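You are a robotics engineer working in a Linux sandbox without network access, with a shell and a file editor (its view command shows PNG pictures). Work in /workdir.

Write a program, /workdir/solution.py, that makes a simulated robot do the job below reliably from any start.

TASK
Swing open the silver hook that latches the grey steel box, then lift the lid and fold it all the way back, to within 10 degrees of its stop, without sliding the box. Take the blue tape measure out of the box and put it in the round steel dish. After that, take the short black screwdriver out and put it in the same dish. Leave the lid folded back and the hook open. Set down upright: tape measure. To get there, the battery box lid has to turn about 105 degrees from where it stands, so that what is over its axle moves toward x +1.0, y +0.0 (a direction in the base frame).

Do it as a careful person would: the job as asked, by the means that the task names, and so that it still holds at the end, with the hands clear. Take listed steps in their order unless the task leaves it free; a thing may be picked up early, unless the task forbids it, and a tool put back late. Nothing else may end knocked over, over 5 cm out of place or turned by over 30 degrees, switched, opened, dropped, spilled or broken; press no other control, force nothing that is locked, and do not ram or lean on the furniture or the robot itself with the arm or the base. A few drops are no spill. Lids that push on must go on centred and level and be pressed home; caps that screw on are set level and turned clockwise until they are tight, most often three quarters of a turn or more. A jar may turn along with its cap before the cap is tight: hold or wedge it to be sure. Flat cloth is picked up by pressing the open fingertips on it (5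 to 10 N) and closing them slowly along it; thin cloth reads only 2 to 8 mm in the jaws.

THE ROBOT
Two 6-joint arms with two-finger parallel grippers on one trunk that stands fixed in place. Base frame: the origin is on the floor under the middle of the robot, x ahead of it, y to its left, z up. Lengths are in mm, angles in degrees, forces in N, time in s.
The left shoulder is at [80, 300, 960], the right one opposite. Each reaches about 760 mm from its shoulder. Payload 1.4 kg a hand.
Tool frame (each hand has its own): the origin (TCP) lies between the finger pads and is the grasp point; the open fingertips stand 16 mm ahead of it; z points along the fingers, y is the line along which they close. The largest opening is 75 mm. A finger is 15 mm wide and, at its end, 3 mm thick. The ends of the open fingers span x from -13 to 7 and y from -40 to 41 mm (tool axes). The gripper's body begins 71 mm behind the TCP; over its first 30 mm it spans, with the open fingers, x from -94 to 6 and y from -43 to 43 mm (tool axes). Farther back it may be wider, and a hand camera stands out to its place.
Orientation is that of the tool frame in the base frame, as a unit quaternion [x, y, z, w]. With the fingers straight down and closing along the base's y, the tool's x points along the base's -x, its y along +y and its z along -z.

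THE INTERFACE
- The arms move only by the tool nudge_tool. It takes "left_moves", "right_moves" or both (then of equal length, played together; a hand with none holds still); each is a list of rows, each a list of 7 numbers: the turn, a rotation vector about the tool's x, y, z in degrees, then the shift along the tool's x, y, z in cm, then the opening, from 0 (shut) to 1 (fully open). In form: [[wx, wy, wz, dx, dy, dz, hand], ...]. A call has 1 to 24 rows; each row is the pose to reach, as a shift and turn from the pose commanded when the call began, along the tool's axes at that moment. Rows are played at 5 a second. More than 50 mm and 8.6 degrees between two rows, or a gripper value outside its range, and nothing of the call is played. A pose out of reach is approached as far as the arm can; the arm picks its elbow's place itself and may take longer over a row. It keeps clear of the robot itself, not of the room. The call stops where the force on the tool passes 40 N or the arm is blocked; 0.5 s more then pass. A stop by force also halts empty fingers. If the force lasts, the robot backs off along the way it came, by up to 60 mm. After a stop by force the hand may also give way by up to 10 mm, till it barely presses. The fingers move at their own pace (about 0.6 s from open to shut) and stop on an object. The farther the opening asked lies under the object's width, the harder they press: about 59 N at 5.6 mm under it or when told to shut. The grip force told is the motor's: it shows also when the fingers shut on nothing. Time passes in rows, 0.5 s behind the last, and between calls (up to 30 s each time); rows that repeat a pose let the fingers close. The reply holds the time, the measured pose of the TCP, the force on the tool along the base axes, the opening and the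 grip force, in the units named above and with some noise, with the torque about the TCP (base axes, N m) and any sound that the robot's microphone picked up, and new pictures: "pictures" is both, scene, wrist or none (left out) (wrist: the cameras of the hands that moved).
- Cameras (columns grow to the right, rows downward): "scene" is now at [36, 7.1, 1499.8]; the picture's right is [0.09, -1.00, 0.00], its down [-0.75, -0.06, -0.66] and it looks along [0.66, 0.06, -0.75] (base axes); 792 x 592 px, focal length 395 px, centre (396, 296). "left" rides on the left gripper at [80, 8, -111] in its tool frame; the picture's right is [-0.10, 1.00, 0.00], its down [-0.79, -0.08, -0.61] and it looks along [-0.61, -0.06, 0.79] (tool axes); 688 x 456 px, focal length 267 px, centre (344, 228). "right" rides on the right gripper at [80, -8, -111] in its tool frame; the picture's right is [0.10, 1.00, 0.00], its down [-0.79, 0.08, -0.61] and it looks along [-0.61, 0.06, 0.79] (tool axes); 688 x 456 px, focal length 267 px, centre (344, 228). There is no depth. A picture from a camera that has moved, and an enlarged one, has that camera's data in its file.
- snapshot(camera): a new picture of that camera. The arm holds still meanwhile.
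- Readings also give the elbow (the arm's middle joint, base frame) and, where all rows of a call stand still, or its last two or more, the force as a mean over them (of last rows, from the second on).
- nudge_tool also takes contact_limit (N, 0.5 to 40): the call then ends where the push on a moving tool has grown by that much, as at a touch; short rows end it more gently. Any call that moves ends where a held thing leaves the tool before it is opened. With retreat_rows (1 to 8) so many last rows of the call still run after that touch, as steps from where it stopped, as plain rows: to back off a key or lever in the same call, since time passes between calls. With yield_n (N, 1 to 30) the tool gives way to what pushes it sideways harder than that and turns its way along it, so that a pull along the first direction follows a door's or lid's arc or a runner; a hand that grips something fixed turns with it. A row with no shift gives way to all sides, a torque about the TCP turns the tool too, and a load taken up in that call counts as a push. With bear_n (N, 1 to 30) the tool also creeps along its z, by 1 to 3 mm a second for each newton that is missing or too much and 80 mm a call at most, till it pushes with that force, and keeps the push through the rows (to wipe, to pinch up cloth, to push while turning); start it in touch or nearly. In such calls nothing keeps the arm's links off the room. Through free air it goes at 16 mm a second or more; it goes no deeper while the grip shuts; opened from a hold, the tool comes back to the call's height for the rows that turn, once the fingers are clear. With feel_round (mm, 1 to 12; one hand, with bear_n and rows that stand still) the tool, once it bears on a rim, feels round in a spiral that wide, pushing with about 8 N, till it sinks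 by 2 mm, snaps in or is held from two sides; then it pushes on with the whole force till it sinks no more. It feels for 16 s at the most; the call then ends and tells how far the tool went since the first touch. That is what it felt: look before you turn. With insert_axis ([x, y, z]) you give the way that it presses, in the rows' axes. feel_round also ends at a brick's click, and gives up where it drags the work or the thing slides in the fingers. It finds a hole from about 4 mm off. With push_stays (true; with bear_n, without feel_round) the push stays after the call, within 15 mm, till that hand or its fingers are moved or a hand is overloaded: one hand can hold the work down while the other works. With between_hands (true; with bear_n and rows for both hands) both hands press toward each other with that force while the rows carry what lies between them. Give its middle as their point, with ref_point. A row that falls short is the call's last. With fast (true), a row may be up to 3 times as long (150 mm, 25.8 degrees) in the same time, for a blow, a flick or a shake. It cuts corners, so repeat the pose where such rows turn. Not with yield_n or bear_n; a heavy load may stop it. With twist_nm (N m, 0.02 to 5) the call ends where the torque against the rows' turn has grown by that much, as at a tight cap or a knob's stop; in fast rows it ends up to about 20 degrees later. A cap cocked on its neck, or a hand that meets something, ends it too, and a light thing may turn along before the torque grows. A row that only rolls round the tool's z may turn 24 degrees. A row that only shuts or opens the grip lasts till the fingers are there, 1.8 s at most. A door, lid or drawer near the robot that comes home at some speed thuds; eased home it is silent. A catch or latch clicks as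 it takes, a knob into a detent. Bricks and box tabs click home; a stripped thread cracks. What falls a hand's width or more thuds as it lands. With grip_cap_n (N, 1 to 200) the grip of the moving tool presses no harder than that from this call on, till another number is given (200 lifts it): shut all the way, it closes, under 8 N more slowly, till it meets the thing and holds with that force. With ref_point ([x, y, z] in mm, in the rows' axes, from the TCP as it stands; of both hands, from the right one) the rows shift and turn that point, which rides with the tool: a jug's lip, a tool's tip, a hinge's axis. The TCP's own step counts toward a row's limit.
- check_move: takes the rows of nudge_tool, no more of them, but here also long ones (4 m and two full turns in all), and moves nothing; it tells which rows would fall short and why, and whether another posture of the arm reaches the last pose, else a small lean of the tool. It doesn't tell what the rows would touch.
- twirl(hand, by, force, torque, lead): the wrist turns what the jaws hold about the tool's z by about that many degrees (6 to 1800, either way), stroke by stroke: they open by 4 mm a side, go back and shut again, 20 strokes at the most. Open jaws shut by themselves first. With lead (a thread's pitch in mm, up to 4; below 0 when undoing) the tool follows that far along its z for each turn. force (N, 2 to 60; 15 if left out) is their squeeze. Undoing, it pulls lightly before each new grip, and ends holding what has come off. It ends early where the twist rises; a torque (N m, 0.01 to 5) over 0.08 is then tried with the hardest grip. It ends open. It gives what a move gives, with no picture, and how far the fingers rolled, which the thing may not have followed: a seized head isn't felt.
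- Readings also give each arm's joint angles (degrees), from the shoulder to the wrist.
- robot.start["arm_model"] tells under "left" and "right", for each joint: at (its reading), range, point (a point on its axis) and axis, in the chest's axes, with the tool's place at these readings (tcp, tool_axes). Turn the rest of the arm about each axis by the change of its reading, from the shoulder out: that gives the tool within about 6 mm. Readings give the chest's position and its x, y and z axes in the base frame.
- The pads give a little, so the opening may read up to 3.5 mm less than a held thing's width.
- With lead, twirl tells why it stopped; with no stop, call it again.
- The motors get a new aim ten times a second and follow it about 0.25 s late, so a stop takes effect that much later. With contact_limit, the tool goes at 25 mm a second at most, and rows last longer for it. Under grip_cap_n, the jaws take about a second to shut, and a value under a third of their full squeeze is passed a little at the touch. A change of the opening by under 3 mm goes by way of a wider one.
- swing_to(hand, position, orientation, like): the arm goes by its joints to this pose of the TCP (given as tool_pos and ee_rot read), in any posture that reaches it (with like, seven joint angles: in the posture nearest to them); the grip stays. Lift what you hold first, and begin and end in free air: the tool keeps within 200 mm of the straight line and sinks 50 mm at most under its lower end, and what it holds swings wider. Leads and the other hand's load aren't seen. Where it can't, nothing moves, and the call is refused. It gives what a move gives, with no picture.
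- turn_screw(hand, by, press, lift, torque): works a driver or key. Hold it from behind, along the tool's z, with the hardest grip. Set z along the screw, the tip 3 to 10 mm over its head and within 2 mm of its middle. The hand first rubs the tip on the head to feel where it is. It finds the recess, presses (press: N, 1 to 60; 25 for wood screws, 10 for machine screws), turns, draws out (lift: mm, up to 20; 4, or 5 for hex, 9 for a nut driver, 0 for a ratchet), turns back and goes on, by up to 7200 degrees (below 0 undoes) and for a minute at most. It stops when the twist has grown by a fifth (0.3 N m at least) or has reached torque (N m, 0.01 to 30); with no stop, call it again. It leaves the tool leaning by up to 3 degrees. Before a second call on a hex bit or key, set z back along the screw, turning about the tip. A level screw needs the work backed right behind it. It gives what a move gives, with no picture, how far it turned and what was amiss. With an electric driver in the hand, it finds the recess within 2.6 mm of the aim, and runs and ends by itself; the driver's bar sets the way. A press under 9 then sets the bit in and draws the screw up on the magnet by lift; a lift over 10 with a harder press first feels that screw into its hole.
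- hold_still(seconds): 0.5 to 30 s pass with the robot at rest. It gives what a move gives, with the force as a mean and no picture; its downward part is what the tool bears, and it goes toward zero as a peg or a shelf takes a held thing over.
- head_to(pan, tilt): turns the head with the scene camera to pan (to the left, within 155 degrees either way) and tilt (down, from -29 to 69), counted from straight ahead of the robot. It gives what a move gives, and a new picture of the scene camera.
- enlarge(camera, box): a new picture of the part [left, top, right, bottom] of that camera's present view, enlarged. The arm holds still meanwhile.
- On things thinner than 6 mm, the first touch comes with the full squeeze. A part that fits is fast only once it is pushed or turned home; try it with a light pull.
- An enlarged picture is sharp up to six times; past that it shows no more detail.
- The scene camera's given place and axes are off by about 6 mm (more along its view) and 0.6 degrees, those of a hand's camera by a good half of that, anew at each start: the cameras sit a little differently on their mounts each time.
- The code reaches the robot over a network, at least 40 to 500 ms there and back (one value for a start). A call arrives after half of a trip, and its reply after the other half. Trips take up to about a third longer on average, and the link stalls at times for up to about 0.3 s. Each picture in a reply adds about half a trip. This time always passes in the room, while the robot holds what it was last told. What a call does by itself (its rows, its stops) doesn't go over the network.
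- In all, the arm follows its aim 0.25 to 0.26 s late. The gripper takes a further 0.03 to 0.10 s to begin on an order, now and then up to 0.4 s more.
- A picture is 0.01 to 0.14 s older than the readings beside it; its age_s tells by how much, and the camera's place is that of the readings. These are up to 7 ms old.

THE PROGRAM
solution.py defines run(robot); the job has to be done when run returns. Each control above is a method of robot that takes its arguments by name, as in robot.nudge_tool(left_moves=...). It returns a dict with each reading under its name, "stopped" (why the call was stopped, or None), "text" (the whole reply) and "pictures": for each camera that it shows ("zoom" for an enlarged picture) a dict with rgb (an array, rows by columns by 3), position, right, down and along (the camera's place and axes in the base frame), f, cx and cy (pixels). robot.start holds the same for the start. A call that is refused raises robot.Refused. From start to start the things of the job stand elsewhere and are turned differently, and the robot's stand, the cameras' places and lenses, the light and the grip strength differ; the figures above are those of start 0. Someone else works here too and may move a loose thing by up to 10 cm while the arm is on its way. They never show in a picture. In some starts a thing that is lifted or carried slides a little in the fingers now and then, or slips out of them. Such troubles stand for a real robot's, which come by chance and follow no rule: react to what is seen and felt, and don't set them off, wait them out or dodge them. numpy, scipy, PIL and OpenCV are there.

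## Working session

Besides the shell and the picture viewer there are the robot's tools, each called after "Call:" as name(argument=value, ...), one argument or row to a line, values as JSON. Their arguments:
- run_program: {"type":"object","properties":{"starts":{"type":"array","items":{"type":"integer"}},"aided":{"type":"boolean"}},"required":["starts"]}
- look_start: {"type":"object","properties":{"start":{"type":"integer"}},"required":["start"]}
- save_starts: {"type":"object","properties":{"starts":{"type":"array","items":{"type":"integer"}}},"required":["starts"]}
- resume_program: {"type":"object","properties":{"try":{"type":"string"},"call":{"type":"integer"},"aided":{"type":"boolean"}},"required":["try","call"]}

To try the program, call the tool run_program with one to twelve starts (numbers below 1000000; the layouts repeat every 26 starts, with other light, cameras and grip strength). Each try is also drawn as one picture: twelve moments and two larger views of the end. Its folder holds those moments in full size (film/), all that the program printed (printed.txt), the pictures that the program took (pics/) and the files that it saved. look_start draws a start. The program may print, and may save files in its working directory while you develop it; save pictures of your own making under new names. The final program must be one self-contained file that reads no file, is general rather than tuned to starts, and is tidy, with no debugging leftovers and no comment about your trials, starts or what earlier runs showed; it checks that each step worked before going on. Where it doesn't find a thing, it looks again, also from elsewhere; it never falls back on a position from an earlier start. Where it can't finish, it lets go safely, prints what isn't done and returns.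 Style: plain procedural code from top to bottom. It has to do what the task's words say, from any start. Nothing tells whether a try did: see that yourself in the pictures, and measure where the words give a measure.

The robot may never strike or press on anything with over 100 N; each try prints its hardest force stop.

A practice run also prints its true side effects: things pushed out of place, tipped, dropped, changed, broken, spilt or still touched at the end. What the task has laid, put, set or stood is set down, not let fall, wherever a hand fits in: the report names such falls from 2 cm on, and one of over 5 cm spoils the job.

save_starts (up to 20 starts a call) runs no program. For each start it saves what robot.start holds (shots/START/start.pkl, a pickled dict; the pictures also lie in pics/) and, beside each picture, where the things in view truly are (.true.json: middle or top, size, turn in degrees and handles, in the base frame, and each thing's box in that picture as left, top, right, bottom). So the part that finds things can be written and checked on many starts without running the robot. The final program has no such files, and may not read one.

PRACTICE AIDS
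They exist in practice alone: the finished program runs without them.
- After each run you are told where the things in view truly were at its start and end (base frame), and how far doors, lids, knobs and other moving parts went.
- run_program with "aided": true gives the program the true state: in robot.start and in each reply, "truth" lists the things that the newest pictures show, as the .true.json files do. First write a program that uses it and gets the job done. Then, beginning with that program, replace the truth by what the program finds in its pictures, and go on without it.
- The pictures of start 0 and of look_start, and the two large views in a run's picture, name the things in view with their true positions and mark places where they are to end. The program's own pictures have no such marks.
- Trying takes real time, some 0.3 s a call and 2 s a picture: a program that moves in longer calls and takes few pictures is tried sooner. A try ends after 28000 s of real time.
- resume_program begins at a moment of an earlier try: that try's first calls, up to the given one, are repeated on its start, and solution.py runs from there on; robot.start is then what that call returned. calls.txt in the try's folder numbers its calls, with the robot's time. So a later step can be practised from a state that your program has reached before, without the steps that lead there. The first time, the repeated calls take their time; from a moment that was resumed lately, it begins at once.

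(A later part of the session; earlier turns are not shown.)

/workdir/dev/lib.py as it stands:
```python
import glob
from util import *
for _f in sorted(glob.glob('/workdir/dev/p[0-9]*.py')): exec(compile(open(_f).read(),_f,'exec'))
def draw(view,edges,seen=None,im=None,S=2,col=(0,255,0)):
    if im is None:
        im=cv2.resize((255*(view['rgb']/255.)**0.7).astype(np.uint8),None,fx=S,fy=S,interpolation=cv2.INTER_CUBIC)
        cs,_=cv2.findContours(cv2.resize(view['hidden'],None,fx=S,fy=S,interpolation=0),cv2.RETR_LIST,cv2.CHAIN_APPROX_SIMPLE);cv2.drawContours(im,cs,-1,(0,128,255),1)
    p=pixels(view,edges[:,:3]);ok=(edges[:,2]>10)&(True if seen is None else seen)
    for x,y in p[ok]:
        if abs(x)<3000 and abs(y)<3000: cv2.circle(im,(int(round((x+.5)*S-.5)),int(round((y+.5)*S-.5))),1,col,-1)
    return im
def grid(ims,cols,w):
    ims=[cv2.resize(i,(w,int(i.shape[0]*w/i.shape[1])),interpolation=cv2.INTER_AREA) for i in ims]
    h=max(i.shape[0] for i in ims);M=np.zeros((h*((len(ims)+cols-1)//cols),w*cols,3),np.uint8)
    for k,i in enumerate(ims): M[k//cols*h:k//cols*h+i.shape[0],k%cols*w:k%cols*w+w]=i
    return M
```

```bash
cd /workdir/dev; cat p6_move.py p7_look.py p86_plan.py
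```

```text
# ---------------------------------------------------------------- moving the arms

FULL_OPENING = 75.0
PARKED = np.array([-140.0, 36.0, 38.0, 80.0, 90.0, 0.0])
JOINT_PLAY = np.array([0.2, 0.2, 0.35, 0.35, 0.25, 0.25])
JOINT_FRICTION = np.array([0.15, 0.45, 0.45, 0.45, 0.22, 0.22])
JOINT_STIFFNESS = np.array([80.0, 80.0, 80.0, 10.0, 10.0, 10.0])
SMALL_TURNS = spin(sorted(combinations(*[np.arange(-9, 10, 1.5)] * 3), key=norm))


def take_in(rig, reply):
    """Keeps the newest readings."""
    for hand in SIDE:
        if hand + "_tool_pos" in reply:
            rig["read"][hand] = frame(Rotation.from_quat(reply[hand + "_ee_rot"]).as_matrix(), reply[hand + "_tool_pos"])
            rig["width"][hand] = float(reply[hand + "_grip_width"])
            rig["force"][hand] = np.array(reply[hand + "_ft_force"], float)
            rig["world"]["joints"][hand] = np.delete(np.array(reply[hand + "_joint angles"], float), 2)
    return reply


def true_pose(rig, hand):
    """Where the tool is, with the error of the readings that its camera last showed taken out."""
    return nudged(rig["read"][hand], rig["bias"][hand])


def as_read(rig, hand, T):
    return nudged(T, -rig["bias"][hand])


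def between(a, b, shares):
    turn = spin_of(b[:3, :3] @ a[:3, :3].T)
    return [frame(spin(turn * s) @ a[:3, :3], a[:3, 3] + s * (b[:3, 3] - a[:3, 3])) for s in shares]


def shifted(T, shift):
    return frame(T[:3, :3], T[:3, 3] + shift)


def within_reach(hand, T):
    """The pose itself or, past a joint's limit, a like one that the arm can take."""
    joints, room = joints_for(hand, T)
    if room > 0.2:
        return T
    poses = frames(SMALL_TURNS @ T[:3, :3], T[:3, 3])
    fits = joints_for(hand, poses)[1] > 0.2
    return poses[np.argmax(fits)] if fits.any() else tool_at(hand, np.clip(joints, JOINT_LOW + 0.3, JOINT_HIGH - 0.3))


def play(rig, hand, poses, step=25.0, opening=None, **options):
    """Commands the tool through poses (as the readings count them). Returns the last reply."""
    if opening is not None:
        rig["opening"][hand] = opening
    rows, last = [], rig["command"][hand]
    for pose in (within_reach(hand, T) for T in poses):
        count = max(1, norm(pose[:3, 3] - last[:3, 3]) / step, norm(spin_of(pose[:3, :3] @ last[:3, :3].T)) / min(7.5, 2 + step / 4))
        rows += between(last, pose, np.arange(1, np.ceil(count) + 1) / np.ceil(count))
        last = pose
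    for first in range(0, len(rows), 22):
        part = rows[first:first + 22]
        steps = [inv(rig["command"][hand]) @ pose for pose in part]
        moves = [[*spin_of(D[:3, :3]).tolist(), *(D[:3, 3] / 10).tolist(), rig["opening"][hand] / FULL_OPENING] for D in steps]
        reply = take_in(rig, rig["robot"].nudge_tool(**{hand + "_moves": moves}, pictures="none", **options))
        rig["command"][hand] = part[-1]
        if reply["stopped"] or "out of reach" in reply["text"]:
            rig["command"][hand], rig["adrift"][hand] = rig["read"][hand], True
        if reply["stopped"]:
            break
    return reply


def regain(rig, hand):
    """Where an arm's command is no longer known exactly, gives it a new one. Only in free air."""
    if not rig["adrift"][hand]:
        return
    T = within_reach(hand, rig["read"][hand])
    try:
        reply = rig["robot"].swing_to(hand=hand, position=T[:3, 3].tolist(), orientation=Rotation.from_matrix(T[:3, :3]).as_quat().tolist(),
                                      like=np.insert(joints_for(hand, T)[0], 2, 0).tolist())
    except rig["robot"].Refused:
        return
    take_in(rig, reply)
    rig["command"][hand], rig["adrift"][hand] = T, bool(reply["stopped"])


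def lag_of(rig, hand):
    """How far the soft arm stands from its command."""
    return rig["read"][hand][:3, 3] - rig["command"][hand][:3, 3]


def glide(rig, hand, poses, step=15.0, **options):
    """Moves the true tool through poses."""
    return play(rig, hand, [as_read(rig, hand, T) for T in poses], step, **options)


def pushing(rig, hand, poses, forces):
    """The commands that take the true tool along a path while it pushes with some forces, for the joints give way."""
    joints = joints_for(hand, np.array([as_read(rig, hand, T) for T in poses]))[0]
    levers = tool_at(hand, joints[:, None] + 0.01 * np.eye(6))[..., :3, 3] - tool_at(hand, joints)[:, None, :3, 3]
    torques = (levers * forces[:, None]).sum(axis=-1) / np.radians(0.01) / 1000
    return tool_at(hand, joints + np.degrees(torques / JOINT_STIFFNESS) + JOINT_FRICTION * np.tanh(np.gradient(joints, axis=0) / 0.1))


def set_fingers(rig, hand, opening, rows=3, **options):
    return play(rig, hand, [rig["command"][hand]] * rows, opening=opening, **options)


def settle(rig, hand, T, tolerance=2.0):
    """Works the joints through their friction till the true tool is at T. Only in free air."""
    goal = within_reach(hand, as_read(rig, hand, T))
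    wanted = joints_for(hand, goal)[0]
    for _ in range(5):
        if norm(goal[:3, 3] - rig["read"][hand][:3, 3]) < tolerance:
            return
        now, commanded = joints_for(hand, rig["read"][hand])[0], joints_for(hand, rig["command"][hand])[0]
        way = np.sign(wanted - now)
        lead = np.clip(way * (commanded - now), JOINT_PLAY, 4 * JOINT_PLAY)
        play(rig, hand, [tool_at(hand, np.where(np.abs(wanted - now) > 0.08, wanted + way * lead, commanded))])


def tool_balls(rig, hand):
    """Balls that cover a hand and its load, in the tool frame."""
    balls = hand_balls(hand, max(rig["opening"][hand], rig["width"][hand]))
    if rig["held"][hand]:
        name, held = rig["held"][hand]
        balls = np.vstack([balls, moved_balls(held, THING_BALLS[name])])
    return balls


def is_holding(rig, hand):
    return rig["opening"][hand] == 0 and rig["width"][hand] > 22


def travel(rig, hand, T, step=35.0):
    """Takes the tool to T along a path on which the arm and its load keep clear of everything known."""
    for margin in (28.0, 22.0, 16.0):
        regain(rig, hand)
        start, goal = (joints_for(hand, within_reach(hand, pose))[0] for pose in (rig["read"][hand], as_read(rig, hand, T)))
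        path = free_path(rig["world"], hand, start, goal, tool_balls(rig, hand), margin)
        if path is None:
            continue
        tools = np.concatenate([tool_at(hand, joint_line(a, b, 0.5)[1:]) for a, b in zip(path, path[1:])])
        poses = [rig["command"][hand]]
        for pose, following in zip(tools, tools[1:]):
            D = inv(poses[-1]) @ following
            if norm(D[:3, 3]) > step or norm(spin_of(D[:3, :3])) > min(7.5, 2 + step / 4):
                poses.append(pose)
        stopped = play(rig, hand, poses[1:] + [tools[-1]], step)["stopped"]
        if not stopped or rig["held"][hand] and not is_holding(rig, hand):
            return
    raise GiveUp(f"the {hand} arm has no free path")


def park(rig, hand):
    """Folds an arm out to its side, clear of the work and of the head's view."""
    if np.abs(rig["world"]["joints"][hand] - PARKED).max() > 5:
        travel(rig, hand, nudged(tool_at(hand, PARKED), rig["bias"][hand]), step=45)


def tool_axes(heading, tilt, roll):
    """Fingers that lean from straight down toward a heading, and are then rolled about themselves."""
    angles = np.stack(np.broadcast_arrays(heading, 180.0 - np.asarray(tilt), roll), axis=-1)
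    return Rotation.from_euler("ZYZ", angles.reshape(-1, 3), degrees=True).as_matrix().reshape(angles.shape + (3,))

# ---------------------------------------------------------------- looking

def head_view(rig, box=None):
    """A new picture from the head, whole or enlarged, with the robot's own parts marked."""
    if box is None:
        view = make_view(rig["robot"].snapshot(camera="scene")["pictures"]["scene"])
    else:
        view = make_view(rig["robot"].enlarge(camera="scene", box=[int(b) for b in box])["pictures"]["zoom"])
    view["pose"] = view["pose"] @ rig["head_error"]
    hide_robot(view, rig["world"], rig["width"])
    return view


def face(rig, point):
    """Turns the head to a point and returns its picture."""
    way = np.asarray(point) - (0, 0, 1500)
    pan, tilt = np.degrees(np.arctan2(way[1], way[0])), np.degrees(np.arctan2(-way[2], norm(way[:2]) - 30))
    reply = take_in(rig, rig["robot"].head_to(pan=float(np.clip(pan, -150, 150)), tilt=float(np.clip(tilt, 0, 68))))
    view = make_view(reply["pictures"]["scene"])
    view["pose"] = view["pose"] @ rig["head_error"]
    hide_robot(view, rig["world"], rig["width"])
    return view


def frame_round(view, points):
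    """The part of a picture that holds some points, in the picture's own proportions."""
    size = np.array(view["hidden"].shape[::-1], float)
    pix = project(view, points)
    half = size / 2 * np.clip(((pix.max(axis=0) - pix.min(axis=0)) / size).max(), 0.2, 1.0)
    middle = np.clip((pix.max(axis=0) + pix.min(axis=0)) / 2, half, size - half)
    return np.r_[middle - half, middle + half]


def view_of(rig, low, high):
    """Turns the head to a block of the box frame and returns an enlarged picture of it."""
    corners = apply(rig["world"]["box"], corners_of(low, high))
    return head_view(rig, frame_round(face(rig, corners.mean(axis=0)), corners))


def hand_view(rig, hand):
    """A new picture from a hand, with the gripper marked and the camera at its best known pose."""
    view = make_view(rig["robot"].snapshot(camera=hand)["pictures"][hand])
    rig["read"][hand] = view["pose"] @ inv(camera_mount(hand))
    view["pose"] = true_pose(rig, hand) @ rig["mount"][hand]
    hide(view, [apply(true_pose(rig, hand), piece) for piece in hand_pieces(rig["width"][hand])], 3)
    if rig["held"][hand]:
        name, held = rig["held"][hand]
        hide(view, [apply(true_pose(rig, hand) @ held, corners_of(*block)) for block in THING_BLOCKS[name]], 4)
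    return view


def calibrate_camera(rig, hand, picture):
    """Finds how a hand's camera sits on its mount from the fingers in its picture."""
    edges = finger_edges(rig["width"][hand])
    x, share, _, _ = fit_edges(make_view(picture), lambda x, _: (moved(inv(nudged(camera_mount(hand), x)), edges), True),
                               np.zeros(6), [0.35, 0.35, 0.35, 2.8, 1.8, 2.8], search=3)
    if share > 0.4:
        rig["mount"][hand] = nudged(camera_mount(hand), x)


def locate_hand(rig, hand, view, doubt=1.0):
    """Corrects a hand's readings, and the pose of its view, by the box's edges. Tells whether they were found."""
    world = rig["world"]
    edges, blocks = box_edges(world["lid"]), box_blocks(world["lid"])
    read, mount, to_box = rig["read"][hand], rig["mount"][hand], inv(world["box"])

    def model(x, with_visibility):
        camera = to_box @ nudged(read, x) @ mount
        return moved(inv(camera), edges), with_visibility and ~shaded(camera[:3, 3], edges[:, :3], blocks)

    for widen in (1.0, 1.6):
        x, share, count, errors = best_fit(view, model, rig["bias"][hand], np.repeat([3.0, 7.0], 3) * doubt * widen)
        if share > 0.72 and count > 40:
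            rig["bias"][hand] = x
            view["pose"] = true_pose(rig, hand) @ mount
            return errors[:3].max() < 1
    return False


def locate_dish(rig, hand, view, box_seen):
    """Finds the dish in a hand's view. Where the box isn't seen, the dish also corrects the hand's lean and height."""
    world, edges = rig["world"], dish_edges()
    doubt = np.array([2.5, 2.5, 0.1, 0.1, 0.1, 6]) * (0.25 if box_seen else 1)

    def model(x, with_visibility):
        camera = nudged(rig["read"][hand], x[2:]) @ rig["mount"][hand]
        placed = moved(frame(None, (*x[:2], 0)), edges)
        return moved(inv(camera), placed), with_visibility and unshaded(dict(world, dish=x[:2]), camera[:3, 3], placed[:, :3])

    for guess in [world["dish"]] + dish_guesses(view, world["dish"], 130):
        x, share, count, _ = fit_edges(view, model, np.r_[guess, rig["bias"][hand]], np.r_[6, 6, doubt])
        if share > 0.7 and count > 35:
            world["dish"], rig["bias"][hand] = x[:2], x[2:]
            view["pose"] = true_pose(rig, hand) @ rig["mount"][hand]
            return True
    return False


def see_again(world, view, name):
    """The pose of a thing at the place where it was, or None."""
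    last = world["things"][name]
    fits = [fit_thing(world, view, name, lambda d: nudged(last, np.r_[0, 0, d[0], d[1:]]), [6 * k, 4 * k, 4 * k, 1]) for k in (0.5, 1)]
    pose, sure = max(fits, key=lambda fit: fit[1])
    return resting(world, pose) if sure > 0.72 else None


def hook_angle(world, view):
    """The hook's angle in a picture, or None if it isn't clear to see."""
    to_camera, edges = inv(view["pose"]) @ world["box"], hook_edges()
    eye = inv(to_camera)[:3, 3]
    view = coarser(view, 1.8 * norm(eye - HOOK_PIVOT))

    def model(x, with_visibility):
        turned = moved(frame(None, x[1:]) @ hook_frame(x[0]), edges)
        blocks = box_blocks(world["lid"]) + [(frame(None, x[1:]) @ hook_frame(x[0]), *part) for part in HOOK_PARTS]
        return moved(to_camera, turned), with_visibility and ~shaded(eye, turned[:, :3], blocks)

    fits = [fit_edges(view, model, [guess, 0, 0, 0], [4, 0.7, 0.7, 0.7], search=1) for guess in range(0, 80, 10)]
    x, share, count, _ = max(fits, key=lambda fit: fit[1] * min(fit[2], 50))
    return x[0] if share > 0.6 and count > 30 else None


# ---------------------------------------------------------------- planning grips and set-downs

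THING_BALLS = {TAPE: np.array([(x, y, z, 0) for x, z in TAPE_PROFILE for y in (-14, 14)]),
               DRIVER: np.array([(*on_driver_axis(x), r) for x, r in ((-32, 16.5), (-22, 15.5), (-9, 13.5), (0, 10), (20, 3), (32, 3), (45, 2.5))])}
GRIP_POINT = {TAPE: np.array([0.0, 0.0, 34.0]), DRIVER: on_driver_axis(-28)}
GRIP_SHIFTS = {TAPE: np.array([(0, 0, 0), (0, 0, 11), (0, 0, 20.0)]), DRIVER: np.array([(0, 0, 0), (12, 0, -1.5)])}
OPENINGS = (46.0, 58.0, 75.0)
LEAST_GAP = 2.0
PAD = np.array([-4.0, 0.0, 3.0])
APPROACH_OPENING, RELEASE_OPENING = 58.0, 43.0
NEAR, HOVER = 40.0, 95.0
LEANS = combinations((0, 180), (-30, -20, -10, 0, 10, 20, 30, 40, 50, 57, 63))
ANY_LEAN = np.zeros(len(LEANS))
STOP_COST = 15.0


def fingertips(opening):
    """Corners of the fingers' front halves, as balls in the tool frame."""
    return np.array([(x, side * (opening / 2 + thick), z, 0) for z, far, thick in FINGER_CUTS[:5] for x in (far, 7) for side in (1, -1)])


def moved_balls(T, balls):
    return np.c_[apply(T, balls[:, :3]), balls[:, 3]]


def lowest(poses, balls):
    """Height of the lowest point of some balls, for each pose."""
    return (poses[:, 2, :3] @ balls[:, :3].T - balls[:, 3]).min(axis=1) + poses[:, 2, 3]


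def backed_off(tools, distance):
    """Poses from which the tool comes down between or onto something: up, and a little back along the fingers."""
    y, z = tools[..., :3, 1], tools[..., :3, 2]
    return frames(tools[..., :3, :3], tools[..., :3, 3] + distance * unit(UP - y * y[..., 2:] - 0.4 * z))


def reach_score(hand, tools):
    """How easily the arm reaches poses and the way to them (0 at best, -inf where it does not)."""
    room = np.min([joints_for(hand, backed_off(tools, distance))[1] for distance in (0, HOVER)], axis=0)
    return np.where(room > 3, 0.6 * (np.minimum(room, 15) - 15), -np.inf)


def gap_score(gap, least, wanted):
    return np.where(gap > least, -14 * (np.maximum(wanted - gap, 0) / (wanted - least)) ** 2, -np.inf)


def best_of(bounds, rate):
    """Index and value of the greatest bounds + rate(indices). No rating is above 0, so few are needed."""
    order = np.argsort(-bounds)[:min(900, np.isfinite(bounds).sum())]
    best, value = None, -np.inf
    for first in range(0, len(order), 60):
        batch = order[first:first + 60]
        if bounds[batch[0]] < value + 2:
            break
        values = bounds[batch] + rate(batch)
        if values.max() > value:
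            best, value = batch[np.argmax(values)], values.max()
    return best, value


def best_plan(plans):
    return max(filter(None, plans), key=lambda plan: plan["score"], default=None)


def square_grips(name):
    """Tool poses on a thing, in its own frame, for each lean of the fingers along it."""
    axes = tool_axes(*LEANS.T, 0.0)
    grips = frames(axes, GRIP_POINT[name] - axes @ PAD)
    short = np.maximum(3 - lowest(grips, fingertips(APPROACH_OPENING)), 0) / -axes[:, 2, 2]
    short = np.minimum(short, 6) if name == DRIVER else np.maximum(LEANS[:, 1] - 50, 0)
    return frames(axes, grips[:, :3, 3] - axes[:, :, 2] * short[:, None])


def room_score(world, hand, name, tools, opening):
    """Rates the room that the hand has at some grips or set-downs and on its way there."""
    balls = hand_balls(hand, opening)
    gap = np.min([clearance(world, hand, backed_off(tools, distance), balls, (name, "floor", "dish")) for distance in (0, NEAR, HOVER)], axis=0)
    gap = np.minimum(gap, lowest(tools, palm_balls(hand)) - BOX_FLOOR)
    to_dish = (dish_distance(world, centres_of(tools, balls)) - balls[:, 3]).min(axis=1)
    return gap_score(gap, LEAST_GAP, 18) + gap_score(to_dish, 0, 8) / 2


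def surface_points(name):
    """Points all over a thing, in its own frame."""
    if name == DRIVER:
        places = np.arange(-47.5, 47, 2.5)
        radii = np.interp(places, *np.transpose(DRIVER_PROFILE + [(5.1, 2.5)]))
        return np.vstack([circle(r, 12) @ np.eye(3)[1:] + on_driver_axis(x) for x, r in zip(places, radii)])
    ring = np.vstack([line_of(a, b, 6)[1:] for a, b in zip(np.roll(TAPE_PROFILE, 1, axis=0), TAPE_PROFILE)]) - (0, 31)
    layers = [(1.0, 0), (1.0, 14), (1.0, -14)] + [(scale, y) for scale in (0.75, 0.5, 0.25) for y in (16.3, -16.3)]
    return np.vstack([np.insert(ring * scale + (0, 31), 1, y, axis=1) for scale, y in layers])


@functools.cache
def grip_table(name, opening):
    """The ways to close the fingers on a thing from an opening, in the thing's frame, and how well each holds.

    A grip may be askew. It is firm if the fingers square the thing as they close; the others serve only to drag it.
    """
    options = combinations(range(len(LEANS)), range(-30, 31, 6), range(-90, 91, 15), range(len(GRIP_SHIFTS[name])))
    leans, skews, shifts = options[:, 0].astype(int), options[:, 1:3], GRIP_SHIFTS[name][options[:, 3].astype(int)]
    points, turns = GRIP_POINT[name] + shifts, Rotation.from_euler("xz", skews, degrees=True).as_matrix()
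    squares = frames(np.eye(3), shifts) @ square_grips(name)[leans]
    skewed = frames(turns, points) @ frames(np.eye(3), -points)
    tools = skewed @ squares
    short = np.maximum(2.5 - lowest(tools, fingertips(opening)), 0) / np.maximum(-tools[:, 2, 2], 0.1)
    back = frames(np.eye(3), short[:, None] * (0, 0, -1))
    tools, squares = tools @ back, squares @ back
    depth = points[:, 2] - lowest(squares, fingertips(opening))
    keep = depth > 3.5
    x, y, z = np.moveaxis(((surface_points(name) - tools[keep, None, :3, 3]) @ tools[keep, :3, :3]).astype(np.float32), -1, 0)
    passed = (z < 18) & (x < 9 + 0.15 * (16 - z)) & (x > -11 - 1.05 * (16 - z))
    slack = np.full(len(tools), -1.0)
    slack[keep] = opening / 2 - np.abs(y * passed).max(axis=1)
    scores = gap_score(slack, 3, 11) / 2 + gap_score(depth, 3.5, 12) - np.abs(LEANS[leans, 1]) / 20 - norm(shifts) / 6
    scores -= 0.02 * skews[:, 0] ** 2 + np.interp(np.abs(skews[:, 1]), (0, 15, 30, 60, 90), (0, 2, 8, 14, 8))
    keep = np.isfinite(scores)
    return {"tools": tools[keep], "squares": squares[keep], "leans": leans[keep], "yaws": skews[keep, 1], "scores": scores[keep],
            "options": np.c_[LEANS[leans], options[:, 1:], depth][keep]}


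def best_grip(world, hand, name, pose, onward, yaw_limit=30, least=-np.inf):
    """The best grip on a thing at a pose, counting the score of what follows for each lean."""
    plans = []
    for opening in OPENINGS:
        table = grip_table(name, opening)
        bounds = table["scores"] + onward[table["leans"]]
        rows = np.flatnonzero((np.abs(table["yaws"]) <= yaw_limit) & (table["scores"] > least) & np.isfinite(bounds))
        rows = rows[joints_for(hand, pose @ table["tools"][rows])[1] > 3]
        palm = palm_balls(hand)
        rows = rows[(wall_distance(world, centres_of(pose @ table["tools"][rows], palm)) - palm[:, 3] > LEAST_GAP).all(axis=1)]
        tools = pose @ table["tools"][rows]
        best, score = best_of(bounds[rows] + reach_score(hand, tools), lambda batch: room_score(world, hand, name, tools[batch], opening))
        if best is not None:
            row = rows[best]
            plans.append({"hand": hand, "tool": tools[best], "held": inv(table["squares"][row]), "opening": opening, "score": score,
                          "yaw": table["yaws"][row], "option": table["options"][row]})
    return best_plan(plans)


def best_set_down(world, hand, name, held, spots):
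    """The best way to set a held thing down on one of some spots (poses and their scores), or None."""
    point, (poses, scores) = GRIP_POINT[name], spots
    skews = combinations((0,), range(-20, 21, 10)) if name == TAPE else combinations(range(-40, 41, 10), range(-30, 31, 10))
    skewed = frames(Rotation.from_euler("xy", skews, degrees=True).as_matrix(), point) @ frame(None, -point) @ inv(held)
    rise = -np.minimum(lowest(skewed, moved_balls(held, THING_BALLS[name])), lowest(skewed, fingertips(RELEASE_OPENING)) - 1)
    skewed[:, 2, 3] += rise
    tools = (poses[:, None] @ skewed).reshape(-1, 4, 4)
    bounds = (scores[:, None] - skews ** 2 @ (0.004, 0.008) - np.where(rise < 11, 0.1 * rise ** 2, np.inf)).ravel()
    best, score = best_of(bounds + reach_score(hand, tools), lambda batch: room_score(world, hand, name, tools[batch], RELEASE_OPENING))
    if best is None:
        return None
    return {"tool": tools[best], "spot": poses[best // len(skews)], "score": score, "option": skews[best % len(skews)]}


def flat_frames(places, yaws, height):
    return frames(Rotation.from_euler("z", yaws[:, None], degrees=True).as_matrix(), np.c_[places, height + 0 * yaws])


def spots_in_dish(world, name):
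    """Poses at which a thing can rest in the dish, and their scores.

    The tape measure stands to one side and away from the arm, which leaves the way free for the screwdriver.
    """
    if name == TAPE:
        options = combinations(range(0, 360, 15), (0,), (-32, 32))
    else:
        options = combinations(range(0, 360, 10), range(-10, 16, 5), range(-36, 37, 4))
    poses = flat_frames(0 * options[:, 1:] + world["dish"], options[:, 0], DISH_FLOOR) @ flat_frames(options[:, 1:], 0 * options[:, 0], 0)
    if name == TAPE:
        away = unit(min((world["dish"] - (BASE_X, side * BASE_Y) for side in SIDE.values()), key=norm))
        bearings = np.degrees(np.arccos(np.clip(unit(poses[:, :2, 3] - world["dish"]) @ away, -1, 1)))
        return poses, -0.15 * np.abs(bearings - 55)
    scores = 0
    for balls, least in ((THING_BALLS[name], 2), (np.array([(-28, y, 24, 0) for y in (-26, 26)]), 0)):
        centres = centres_of(poses, balls)
        to_tape = blocks_distance(centres, world["things"][TAPE], THING_BLOCKS[TAPE]) - balls[:, 3]
        scores += gap_score((dish_distance(world, centres) - balls[:, 3]).min(axis=1), least, 8) / 2
        scores += gap_score(to_tape.min(axis=1), 3, 12 if least else 24) / 2
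    keep = np.argsort(-scores)[:60]
    return poses[keep], scores[keep]


def rests(world, name):
    """Poses in the box and on the bench beside it at which a thing can be put down for a new grip."""
    places = [(-10, -125), (-10, -60), (0, 10), (-110, -270), (-75, -255), (10, -255)]
    options = np.array([(u, v, yaw) for u, v in places for yaw in range(0, 180 if name == TAPE else 360, 15)], float)
    poses = world["box"] @ flat_frames(options[:, :2], options[:, 2], np.where(options[:, 1] < -195, TABLE, BOX_FLOOR))
    balls = THING_BALLS[name]
    return poses[(room_distance(world, centres_of(poses, balls), (name, "floor")) - balls[:, 3]).min(axis=1) > 10]


def plan_move(world, name):
    """The next grip on a thing and the spots to take it to: in the dish or, if need be, on the way to it."""
    spots, best = spots_in_dish(world, name), None
    if not any(best_grip(world, hand, name, world["things"][name], ANY_LEAN) for hand in SIDE):
        return None
    for stops in range(3):
        onward = {}
        for hand in SIDE:
            ways = [best_set_down(world, hand, name, inv(grip), spots) for grip in square_grips(name)]
            onward[hand] = np.array([way["score"] if way else -np.inf for way in ways])

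        def best_from(pose, least=-np.inf):
            return best_plan([best_grip(world, hand, name, pose, onward[hand], least=least) for hand in SIDE])

        plan = best_from(world["things"][name])
        best = best_plan([best, plan and dict(plan, rests=spots if stops else None)])
        if stops == 2 or best and best["score"] > max(scores.max() for scores in onward.values()) - 2 * STOP_COST:
            return best
        poses = rests(world, name)
        scores = np.array([plan["score"] - STOP_COST if plan else -np.inf for plan in (best_from(pose, -10) for pose in poses)])
        spots = poses, scores
        if name == TAPE:
            spots = np.concatenate([poses, poses @ flat_frame(0, 0, 180)]), np.tile(scores, 2)


def plan_drag(world, name):
    """A grip on a thing that lies where it cannot be gripped firmly, and the way to drag it to where it can."""
    pose = world["things"][name]
    plan = best_plan([best_grip(world, hand, name, pose, ANY_LEAN, yaw_limit=90) for hand in SIDE])
    if plan is None:
        return None
    hand, point, balls = plan["hand"], apply(pose, GRIP_POINT[name]), THING_BALLS[name]
    squared = turn_about(point, (0, 0, plan["yaw"] * (abs(plan["yaw"]) <= 45))) @ pose
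    drags = []
    for du, dv, turn in combinations((-60, -30, 0, 30, 60), (-40, 0, 40), (-30, 0, 30)):
        shift = world["box"][:3, :3] @ (du, dv, 0)
        moves = np.array([frame(None, share * shift) @ turn_about(point, (0, 0, share * turn)) for share in (0.25, 0.5, 0.75, 1)])
        gaps = (room_distance(world, centres_of(moves @ squared, balls), (name, "floor")) - balls[:, 3]).min(axis=1)
        score = (reach_score(hand, moves @ plan["tool"]) + room_score(world, hand, name, moves @ plan["tool"], plan["opening"])).min()
        if gaps.min() > 0 and gaps[-1] > 10 and np.isfinite(score) and apply(inv(world["box"]), point + shift)[0] > -115:
            after = best_plan([best_grip(world, other, name, moves[-1] @ squared, ANY_LEAN, least=-10) for other in SIDE])
            drags.append(after and dict(plan, moves=moves, score=after["score"] + score / 3 - abs(turn) / 15 - norm(shift) / 40))
    return best_plan(drags)
```

```bash
cd /workdir/dev; cat p88_carry.py p9_run.py devwrap.py; cat replay.py brief.py
```

```text
# ---------------------------------------------------------------- moving the things

def locate_dish_from_head(rig):
    world = rig["world"]
    for u, v in ((0, -300), (0, 300), (0, -700), (400, 0), (0, 700)):
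        point = apply(world["box"], (u, v, DISH_RIM))
        place = find_dish(world, face(rig, point), point, 400)
        if place is not None:
            middle = apply(inv(world["box"]), (*place, DISH_RIM))
            closer = find_dish(world, view_of(rig, middle - (130, 130, 40), middle + (130, 130, 0)), place, 40)
            world["dish"] = place if closer is None else closer
            return
    raise GiveUp("the dish was not found")


def survey_pose(world, hand, point):
    """A pose from which the hand's camera looks steeply down on a point of the box frame."""
    options = combinations(range(-180, 180, 20), range(-10, 51, 15), range(-90, 91, 45), (0, 60, 120))
    axes = tool_axes(*options[:, :3].T)
    target = apply(world["box"], point)
    toward_arm = unit((BASE_X - target[0], SIDE[hand] * BASE_Y - target[1], 0))
    tools = frames(axes, target + 190 * UP + options[:, 3:] * toward_arm)
    cameras = tools @ camera_mount(hand)
    ways = unit(target - cameras[:, :3, 3])
    local = np.einsum("nji,nj->ni", cameras[:, :3, :3], ways)
    aside = np.maximum(np.abs(local[:, 0] / local[:, 2]), np.abs(local[:, 1] / local[:, 2] + 0.45))
    usable = (joints_for(hand, tools)[1] > 5) & (local[:, 2] > 0)
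    balls = hand_balls(hand, FULL_OPENING)
    best, score = best_of(np.where(usable, -40 * aside ** 2 - 100 * (1 + ways[:, 2]), -np.inf),
                          lambda batch: gap_score(clearance(world, hand, tools[batch], balls), 20, 40))
    return None if best is None else {"hand": hand, "tool": tools[best], "score": score}


def look_for(rig, names):
    """Finds things anew, in the box, in the dish and on the bench: first from the head, and then from a hand."""
    world = rig["world"]
    for name in names:
        world["things"].pop(name, None)

    def all_found(view, middle, half):
        for name in names:
            pose = None if name in world["things"] else find_thing(world, view, name, middle, half)
            if pose is not None:
                world["things"][name] = pose
        return all(name in world["things"] for name in names)

    for hand in SIDE:
        park(rig, hand)
    locate_dish_from_head(rig)
    dish = apply(inv(world["box"]), (*world["dish"], 0))[:2]
    for middle, half in (((0, 0), (95, 190)), (dish, (70, 70)), ((-15, -350), (145, 170)), ((-130, 0), (30, 220))):
        if all_found(view_of(rig, (*np.subtract(middle, half) - 25, TABLE), (*np.add(middle, half) + 25, RIM)), middle, half):
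            return
    for middle in ((-20, -60), (-20, 80), dish, (-20, -140), (-20, 150), (-20, -260)):
        plan = best_plan([survey_pose(world, hand, (*middle, BOX_FLOOR)) for hand in SIDE])
        if plan:
            park(rig, OTHER[plan["hand"]])
            set_fingers(rig, plan["hand"], FULL_OPENING, 1)
            travel(rig, plan["hand"], plan["tool"])
            view = hand_view(rig, plan["hand"])
            locate_dish(rig, plan["hand"], view, locate_hand(rig, plan["hand"], view))
            if all_found(view, middle, (115, 140)):
                return
    raise GiveUp("the " + " and the ".join(name for name in names if name not in world["things"]) + " could not be found")


def in_dish(world, name):
    return name in world["things"] and norm(apply(world["things"][name], GRIP_POINT[name])[:2] - world["dish"]) < 56


def lookout_over(rig, hand, tool):
    """A pose well above a grip or set-down, from which the hand's camera has it well in its picture."""
    options = combinations((HOVER, 110, 130, 150), range(-36, 37, 9))
    poses = backed_off(tool, options[:, :1]) @ frames(spin(options[:, 1:] * (0, 1, 0)), np.zeros(3))
    cameras = poses @ camera_mount(hand)
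    aside = np.degrees(np.arccos((unit(tool[:3, 3] - cameras[:, :3, 3]) * cameras[:, :3, 2]).sum(axis=1)))
    scores = 0.1 * options[:, 0] - 0.2 * np.abs(options[:, 1]) - np.maximum(aside - 21, 0)
    scores -= 2 * np.maximum(25 - clearance(rig["world"], hand, poses, tool_balls(rig, hand)), 0)
    return poses[np.argmax(scores - 20 * np.maximum(5 - joints_for(hand, poses)[1], 0))]


def take_hold(rig, name, plan, must_see):
    """Closes the fingers on a thing and tells whether they hold it. Where it lies otherwise than planned, that is noted."""
    world, hand = rig["world"], plan["hand"]
    planned, tool = world["things"][name], plan["tool"]
    park(rig, OTHER[hand])
    set_fingers(rig, hand, plan["opening"], 1)
    travel(rig, hand, lookout_over(rig, hand, tool))
    for last_look in (False, True):
        view = hand_view(rig, hand)
        locate_hand(rig, hand, view, 0.5 if last_look else 1.0)
        pose = see_again(world, view, name)
        if pose is None and must_see:
            if last_look:
                glide(rig, hand, [backed_off(tool, HOVER)])
            del world["things"][name]
            return False
        pose = world["things"][name] = world["things"][name] if pose is None else pose
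        change = inv(planned) @ pose
        if norm(change[:2, 3]) > 9 or norm(spin_of(change[:3, :3])) > 12:
            return False
        tool = shifted(plan["tool"], apply(pose, GRIP_POINT[name]) - apply(planned, GRIP_POINT[name]))
        if not last_look:
            travel(rig, hand, backed_off(tool, NEAR), 20)
        settle(rig, hand, backed_off(tool, NEAR), 4.0)
    glide(rig, hand, [backed_off(tool, 9)], 10)
    if norm(true_pose(rig, hand)[:3, 3] - backed_off(tool, 9)[:3, 3]) < 14:
        settle(rig, hand, tool)
        set_fingers(rig, hand, 0, 2)
    del world["things"][name]
    if not is_holding(rig, hand):
        let_go(rig, hand, plan["opening"])
    return is_holding(rig, hand)


def lift(rig, name, plan):
    """Lifts the thing in the fingers and tells whether it has come along."""
    hand = plan["hand"]
    rig["held"][hand], tool = (name, plan["held"]), true_pose(rig, hand)
    for height, step in ((20, 6), (HOVER, 15)):
        glide(rig, hand, [backed_off(tool, height)], step)
        if not is_holding(rig, hand):
            let_go(rig, hand, plan["opening"])
            return False
    return True


def drag(rig, plan):
    """Slides the thing in the fingers along what it rests on, and lets go of it."""
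    hand = plan["hand"]
    glide(rig, hand, plan["moves"] @ shifted(true_pose(rig, hand), 2 * UP), 6)
    let_go(rig, hand, plan["opening"])


def let_go(rig, hand, opening):
    """Opens the fingers and draws the hand straight away."""
    rig["held"][hand] = None
    set_fingers(rig, hand, opening, 3)
    pose = true_pose(rig, hand)
    glide(rig, hand, [backed_off(pose, NEAR)], 7)
    glide(rig, hand, [backed_off(pose, HOVER)], 20)


def lower_to_rest(rig, hand, tool):
    """Lowers the load in small steps until it is borne. Returns how far above the planned height that was."""
    glide(rig, hand, [backed_off(tool, 24)], 8)
    lags = [lag_of(rig, hand)[2]]
    for _ in range(14):
        miss = tool[:3, 3] - true_pose(rig, hand)[:3, 3]
        if not is_holding(rig, hand) or len(lags) > 1 and lags[-1] > max(np.median(lags) + 6, lags[-2] + 2):
            break
        play(rig, hand, [shifted(rig["command"][hand], (*np.clip(0.5 * miss[:2], -3, 3), -5))])
        lags.append(lag_of(rig, hand)[2])
    play(rig, hand, [shifted(rig["command"][hand], 4 * UP)])
    return -miss[2]


def check_dish(rig, hand, doubt):
    """Looks at the dish from a hand. Tells whether it is seen; the tape measure in it is noted anew too."""
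    world, before = rig["world"], rig["world"]["dish"]
    tape_inside = in_dish(world, TAPE)
    view = hand_view(rig, hand)
    seen = locate_dish(rig, hand, view, locate_hand(rig, hand, view, doubt))
    if tape_inside:
        world["things"][TAPE] = shifted(world["things"][TAPE], (*(world["dish"] - before), 0))
        pose = see_again(world, view, TAPE)
        if pose is not None:
            world["things"][TAPE] = pose
    return seen


def set_down(rig, name, hand, spots):
    """Takes a held thing to one of some spots (None: in the dish), and notes where the hand then sees it."""
    world = rig["world"]
    for attempt in range(6):
        way = best_set_down(world, hand, name, rig["held"][hand][1], spots or spots_in_dish(world, name))
        if way is None:
            poses = rests(world, name)
            spots = poses, np.zeros(len(poses))
            continue
        anchor, shift = world["dish"], np.zeros(3)
        for doubt in (1.0, 0.5):
            tool = shifted(way["tool"], shift)
            travel(rig, hand, *((lookout_over(rig, hand, tool), 25) if doubt == 1 else (backed_off(tool, NEAR), 15)))
            if not is_holding(rig, hand):
                return let_go(rig, hand, APPROACH_OPENING)
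            if not check_dish(rig, hand, doubt) and doubt == 1 and not spots:
                locate_dish_from_head(rig)
            shift = np.r_[world["dish"] - anchor, 0] * (not spots)
            if norm(shift) > 12:
                break
        else:
            if lower_to_rest(rig, hand, shifted(way["tool"], shift)) < 16 + 4 * attempt:
                let_go(rig, hand, RELEASE_OPENING)
                set_fingers(rig, hand, FULL_OPENING, 2)
                world["things"][name] = shifted(way["spot"], shift)
                pose = see_again(world, hand_view(rig, hand), name)
                if pose is None:
                    del world["things"][name]
                else:
                    world["things"][name] = pose
                return None
        glide(rig, hand, [backed_off(true_pose(rig, hand), NEAR)])
    raise GiveUp(f"the {name} cannot be set down")


def move_to_dish(rig, name):
    world, last = rig["world"], None
    for attempt in range(10):
        must_see = True
        if name not in world["things"]:
            look_for(rig, [name])
            must_see = last is None or norm(world["things"][name][:3, 3] - last[:3, 3]) > 6
        if in_dish(world, name):
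            return
        last = world["things"][name]
        idle = dict(world, joints={hand: PARKED for hand in SIDE})
        plan = plan_move(idle, name) or plan_drag(idle, name)
        if plan is None and not must_see:
            break
        if plan is None:
            del world["things"][name]
        elif take_hold(rig, name, plan, must_see):
            if "moves" in plan:
                drag(rig, plan)
            elif lift(rig, name, plan):
                set_down(rig, name, plan["hand"], plan["rests"])
    raise GiveUp(f"the {name} cannot be taken to the dish")


def look_over_dish(rig):
    """With the arms clear, makes sure of where the things are."""
    world = rig["world"]
    for hand in SIDE:
        park(rig, hand)
    middle = apply(inv(world["box"]), (*world["dish"], DISH_RIM))
    view = view_of(rig, middle - (100, 100, 40), middle + (100, 100, 40))
    missing = [name for name in (TAPE, DRIVER) if see_again(world, view, name) is None]
    if missing:
        look_for(rig, missing)


# ---------------------------------------------------------------- the job

def new_rig(robot):
    """All that the program knows about the robot and the room."""
    world = {"box": None, "lid": 0.0, "hook": 0.0, "dish": None, "things": {}, "joints": {}}
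    rig = {"robot": robot, "world": world, "read": {}, "width": {}, "force": {}, "head_error": np.eye(4),
           "opening": dict.fromkeys(SIDE, FULL_OPENING), "held": dict.fromkeys(SIDE), "adrift": dict.fromkeys(SIDE, True),
           "bias": dict.fromkeys(SIDE, np.zeros(6)), "mount": {hand: camera_mount(hand) for hand in SIDE}}
    take_in(rig, robot.start)
    rig["command"] = dict(rig["read"])
    return rig


def stand_down(rig):
    """Puts down whatever a hand still holds, and takes the hands away."""
    for hand in SIDE:
        try:
            if rig["held"][hand] and is_holding(rig, hand):
                name = rig["held"][hand][0]
                poses = rests(rig["world"], name)
                set_down(rig, name, hand, (poses, np.zeros(len(poses))))
            if rig["world"]["box"] is not None:
                park(rig, hand)
        except (GiveUp, rig["robot"].Refused) as reason:
            print(f"The {hand} hand stays where it is: {reason}.")


def run(robot):
    rig = new_rig(robot)
    world = rig["world"]
    to_do = ["open the hook", "fold back the lid", "put the tape measure in the dish", "put the screwdriver in the dish"]
    try:
        for hand in SIDE:
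            calibrate_camera(rig, hand, robot.start["pictures"][hand])
        raise_arms(rig)
        locate_box(rig, robot.start["head pan, tilt"][0])
        locate_dish_from_head(rig)
        open_hook(rig)
        to_do.pop(0)
        open_lid(rig)
        to_do.pop(0)
        look_for(rig, [TAPE, DRIVER])
        move_to_dish(rig, TAPE)
        to_do.pop(0)
        move_to_dish(rig, DRIVER)
        to_do[0] = "make sure that both things are in the dish"
        look_over_dish(rig)
        for name in (TAPE, DRIVER):
            move_to_dish(rig, name)
        to_do.pop(0)
    except (GiveUp, robot.Refused) as reason:
        print(f"Stopped: {reason}. Not done: {'; '.join(to_do)}.")
    stand_down(rig)
    if not to_do:
        print("Done: hook open, lid folded back, tape measure and screwdriver in the dish.")


# ---------------------------------------------------------------- DEV ONLY
import time as _time, pickle as _pickle
np.set_printoptions(precision=1, suppress=True, linewidth=200)
_run, _play, _fit = run, play, fit_edges
_S = {"n": 0, "log": [], "t0": _time.process_time(), "fits": []}


class _Spy:
    def __init__(self, robot):
        self._r = robot
    def __getattr__(self, name):
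        a = getattr(self._r, name)
        if name in ("start", "Refused") or not callable(a):
            return a
        def call(**kw):
            _S["n"] += 1
            r = a(**kw)
            if "time" in r: _S["t"] = r["time"]
            if r.get("truth") and r.get("pictures"):
                _S["truth"] = r["truth"]
                _truth(r["truth"])
            for line in r.get("text", "").split("\n"):
                if not line.startswith(("left_", "right_", "time", "chest", "head pan")) and any(w in line.lower() for w in ("out of reach", "sound", "thud", "click", "hear", "micro", "left the", "slid", "stop")): _say("TEXT", line[:200])
            if r.get("stopped"): _say("TEXT STOP", name, repr(r["stopped"]), " | ".join(l for l in r["text"].split("\n") if not l.startswith(("left_", "right_", "time", "chest", "head pan")))[:500])
            return r
        return call


def _pose(B, P):
    if P is None: return None
    S = inv(B) @ P
    return np.r_[S[:3, 3], np.degrees(np.arctan2(S[1, 0], S[0, 0]))]


def _truth(T):
    T = {t["name"]: t for t in T}
    if "battery box hook" in T:
        h = T["battery box hook"]; a = np.array(h["axis"]); p = np.array(h["pivot"]) + 106 * a
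        _S["B"] = flat_frame(p[0], p[1], np.degrees(np.arctan2(a[1], a[0])))
    if "B" not in _S: return
    out = {}
    for n, t in T.items():
        if n in ("tape measure", "stubby screwdriver", "steel parts dish"):
            out[n[:4]] = "%s tilt %s" % (_pose(_S["B"], flat_frame(t["centre"][0], t["centre"][1], t["yaw"], t["foot_top_z"][0])).round().astype(int).tolist(), t["tilt"])
        elif "battery box" in n and "now" in t: out[n[-4:]] = t["now"]
    out["box"] = _pose(np.eye(4), _S["B"]).round()[[0, 1, 3]].tolist()
    new = {k: v for k, v in out.items() if _S.setdefault("last", {}).get(k) != v}
    _S["last"].update(out)
    if new: _say("    TRUTH", new)


def _say(*a):
    with open("log.txt", "a") as f:
        print("[%d %.0fs]" % (_S["n"], _S.get("t", 0)), *a, file=f)


def play(rig, hand, poses, step=25.0, opening=None, **options):
    import sys
    _S["rig"] = rig
    q0 = rig["world"]["joints"][hand]
    r = _play(rig, hand, poses, step, opening, **options)
    f = sys._getframe(1)
    who = f.f_code.co_name + "<" + f.f_back.f_code.co_name
    B = rig["world"]["box"] if rig["world"]["box"] is not None else np.eye(4)
    err = (rig["read"][hand][:3, 3] - poses[-1][:3, 3]) @ B[:3, :3]
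    _say(who, hand[0], "at", apply(inv(B), true_pose(rig, hand)[:3, 3]), "lag", err, "F", rig["force"][hand] @ B[:3, :3], "w", rig["width"][hand], r[hand + "_gripper_force"], r["stopped"] or "")
    _S["log"].append((hand, who, q0, joints_for(hand, poses[-1])[0], joints_for(hand, rig["read"][hand])[0]))
    return r


def fit_edges(view, model, mean, sigma, search=2, ceiling=1.0):
    import sys
    out = _fit(view, model, mean, sigma, search, ceiling)
    f = sys._getframe(1)
    while f.f_code.co_name.startswith("<") or f.f_code.co_name == "best_fit": f = f.f_back
    if f.f_code.co_name not in ("hook_angle", "fit_thing", "fit_box_from_head", "find_dish"):
        _say("  fit", f.f_code.co_name, out[0], "share %.2f n %d" % out[1:3], "se", out[3])
    return out


def _traced(name, show):
    import sys
    g = sys._getframe(0).f_globals
    if name not in g: return
    fn = g[name]
    def call(*a, **k):
        t = _time.process_time()
        out = fn(*a, **k)
        _say("  " + name, show(out, a), "cpu %.1f" % (_time.process_time() - t))
        return out
    g[name] = call


def _plan(p, a):
    return None if p is None else {k: (np.round(v, 1).tolist() if not isinstance(v, str) else v) for k, v in p.items() if k in ("hand", "score", "option", "opening")} | {"rest": p.get("rests") is not None}


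_traced("hook_angle", lambda o, a: o)
_traced("fit_box_from_head", lambda o, a: (o[0], round(o[2], 2), o[3], a[2:]))
_traced("find_thing", lambda o, a: (a[2], _pose(a[0]["box"], o)))
_traced("see_again", lambda o, a: (a[2], _pose(a[0]["box"], o)))
_traced("fit_thing", lambda o, a: (a[2][:4], _pose(a[0]["box"], o[0]), round(o[1], 2)))
_traced("find_dish", lambda o, a: o is not None and apply(inv(a[0]["box"]), (*o, 0)))
_traced("locate_dish", lambda o, a: (o, apply(inv(a[0]["world"]["box"]), (*a[0]["world"]["dish"], 0))))
_traced("lower_to_rest", lambda o, a: (round(float(o),1), "planned", _pose(a[0]["world"]["box"], a[2])))
_traced("take_hold", lambda o, a: (o, a[1]))
_traced("lift", lambda o, a: (o, a[1]))
_traced("free_path", lambda o, a: o and len(o))
for _n in [n for n in list(globals()) if n.startswith("plan_")]:
    _traced(_n, _plan)
for _n in ("hand_view", "head_view", "face"):
    def _keep(o, a):
        rig = a[0]
        _S["fits"].append((_S["n"], o["pose"], {k: v for k, v in rig["world"].items()}, dict(rig["bias"]), dict(rig["mount"]), dict(rig["read"]), dict(rig["width"]), rig["head_error"], _S.get("truth")))
        _S["fits"][-1] = _pickle.loads(_pickle.dumps(_S["fits"][-1]))
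        return ""
    _traced(_n, _keep)


_bsd = best_set_down


def best_set_down(*a):
    import sys
    o = _bsd(*a)
    if sys._getframe(1).f_code.co_name == "set_down":
        _say("  best_set_down", _plan(o, a), o and _pose(a[0]["box"], o["spot"]))
    return o


def run(robot):
    try:
        _run(_Spy(robot))
    finally:
        _say("end cpu %.0f" % (_time.process_time() - _S["t0"]))
        _pickle.dump({"log": _S["log"], "views": _S["fits"]}, open("dev.pkl", "wb"))
from lib import *
import os
def views(run):
    d=pickle.load(open(f"/workdir/runs/{run}/dev.pkl","rb"))["views"]
    fs=sorted(f for f in glob.glob(f"/workdir/runs/{run}/pics/*.png") if not os.path.basename(f).startswith("000"))
    assert len(fs)==len(d),(len(fs),len(d))
    return [dict(n=v[0],pose=v[1],world=v[2],bias=v[3],mount=v[4],read=v[5],width=v[6],head_error=v[7],truth=v[8],file=f,cam=f.split("_")[-1][:-4]) for v,f in zip(d,fs)]
def rig_of(v,held=None):
    return dict(world=v["world"],bias=dict(v["bias"]),mount=dict(v["mount"]),read=dict(v["read"]),width=v["width"],head_error=v["head_error"],held={h:held for h in SIDE})
def view_from(v):
    w=make_view(load(v["file"]));w["pose"]=v["pose"]
    if v["cam"] in SIDE:
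        h=v["cam"];hide(w,[apply(nudged(v["read"][h],v["bias"][h]),p) for p in hand_pieces(v["width"][h])],3)
    else: hide_robot(w,v["world"],v["width"])
    return w
def overlay(v,bias=None,S=1,things=()):
    w=view_from(v);world=v["world"]
    if bias is not None: w["pose"]=nudged(v["read"][v["cam"]],bias)@v["mount"][v["cam"]]
    e=box_edges(world["lid"]);cam=inv(world["box"])@w["pose"]
    im=draw(w,moved(inv(cam),e),~shaded(cam[:3,3],e[:,:3],box_blocks(world["lid"])),S=S)
    for name,P in things:
        im=draw(w,moved(inv(w["pose"])@P,thing_edges(name,apply(inv(P),w["pose"][:3,3]))),None,im,S,(255,0,0))
    return im
def true_things(v):
    T={t["name"]:t for t in v["truth"] or []};out={}
    B=v["world"]["box"]
    return {TAPE:B@flat_frame(-11,-50,-90,764),DRIVER:B@flat_frame(-10,60,-90,764)}
import sys,re
keys=("TEXT","TRUTH","plan_move","plan_drag","take_hold (False","lift (False","lower_to_rest (","hook_angle","best_set_down","find_thing","end cpu","see_again","in_hand")
for d in sys.argv[1:]:
    print("==",d)
    for l in open(d+"/log.txt"):
        if any(k in l for k in keys):
            l=re.sub(r"\s+"," ",l).replace("array(","").replace("'","").replace("tape measure","tape").replace("screwdriver","drv")
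            l=re.sub(r"cpu 0\.\d $","",l)
            print(l[:170] if "STOP" not in l else l[:600])
```

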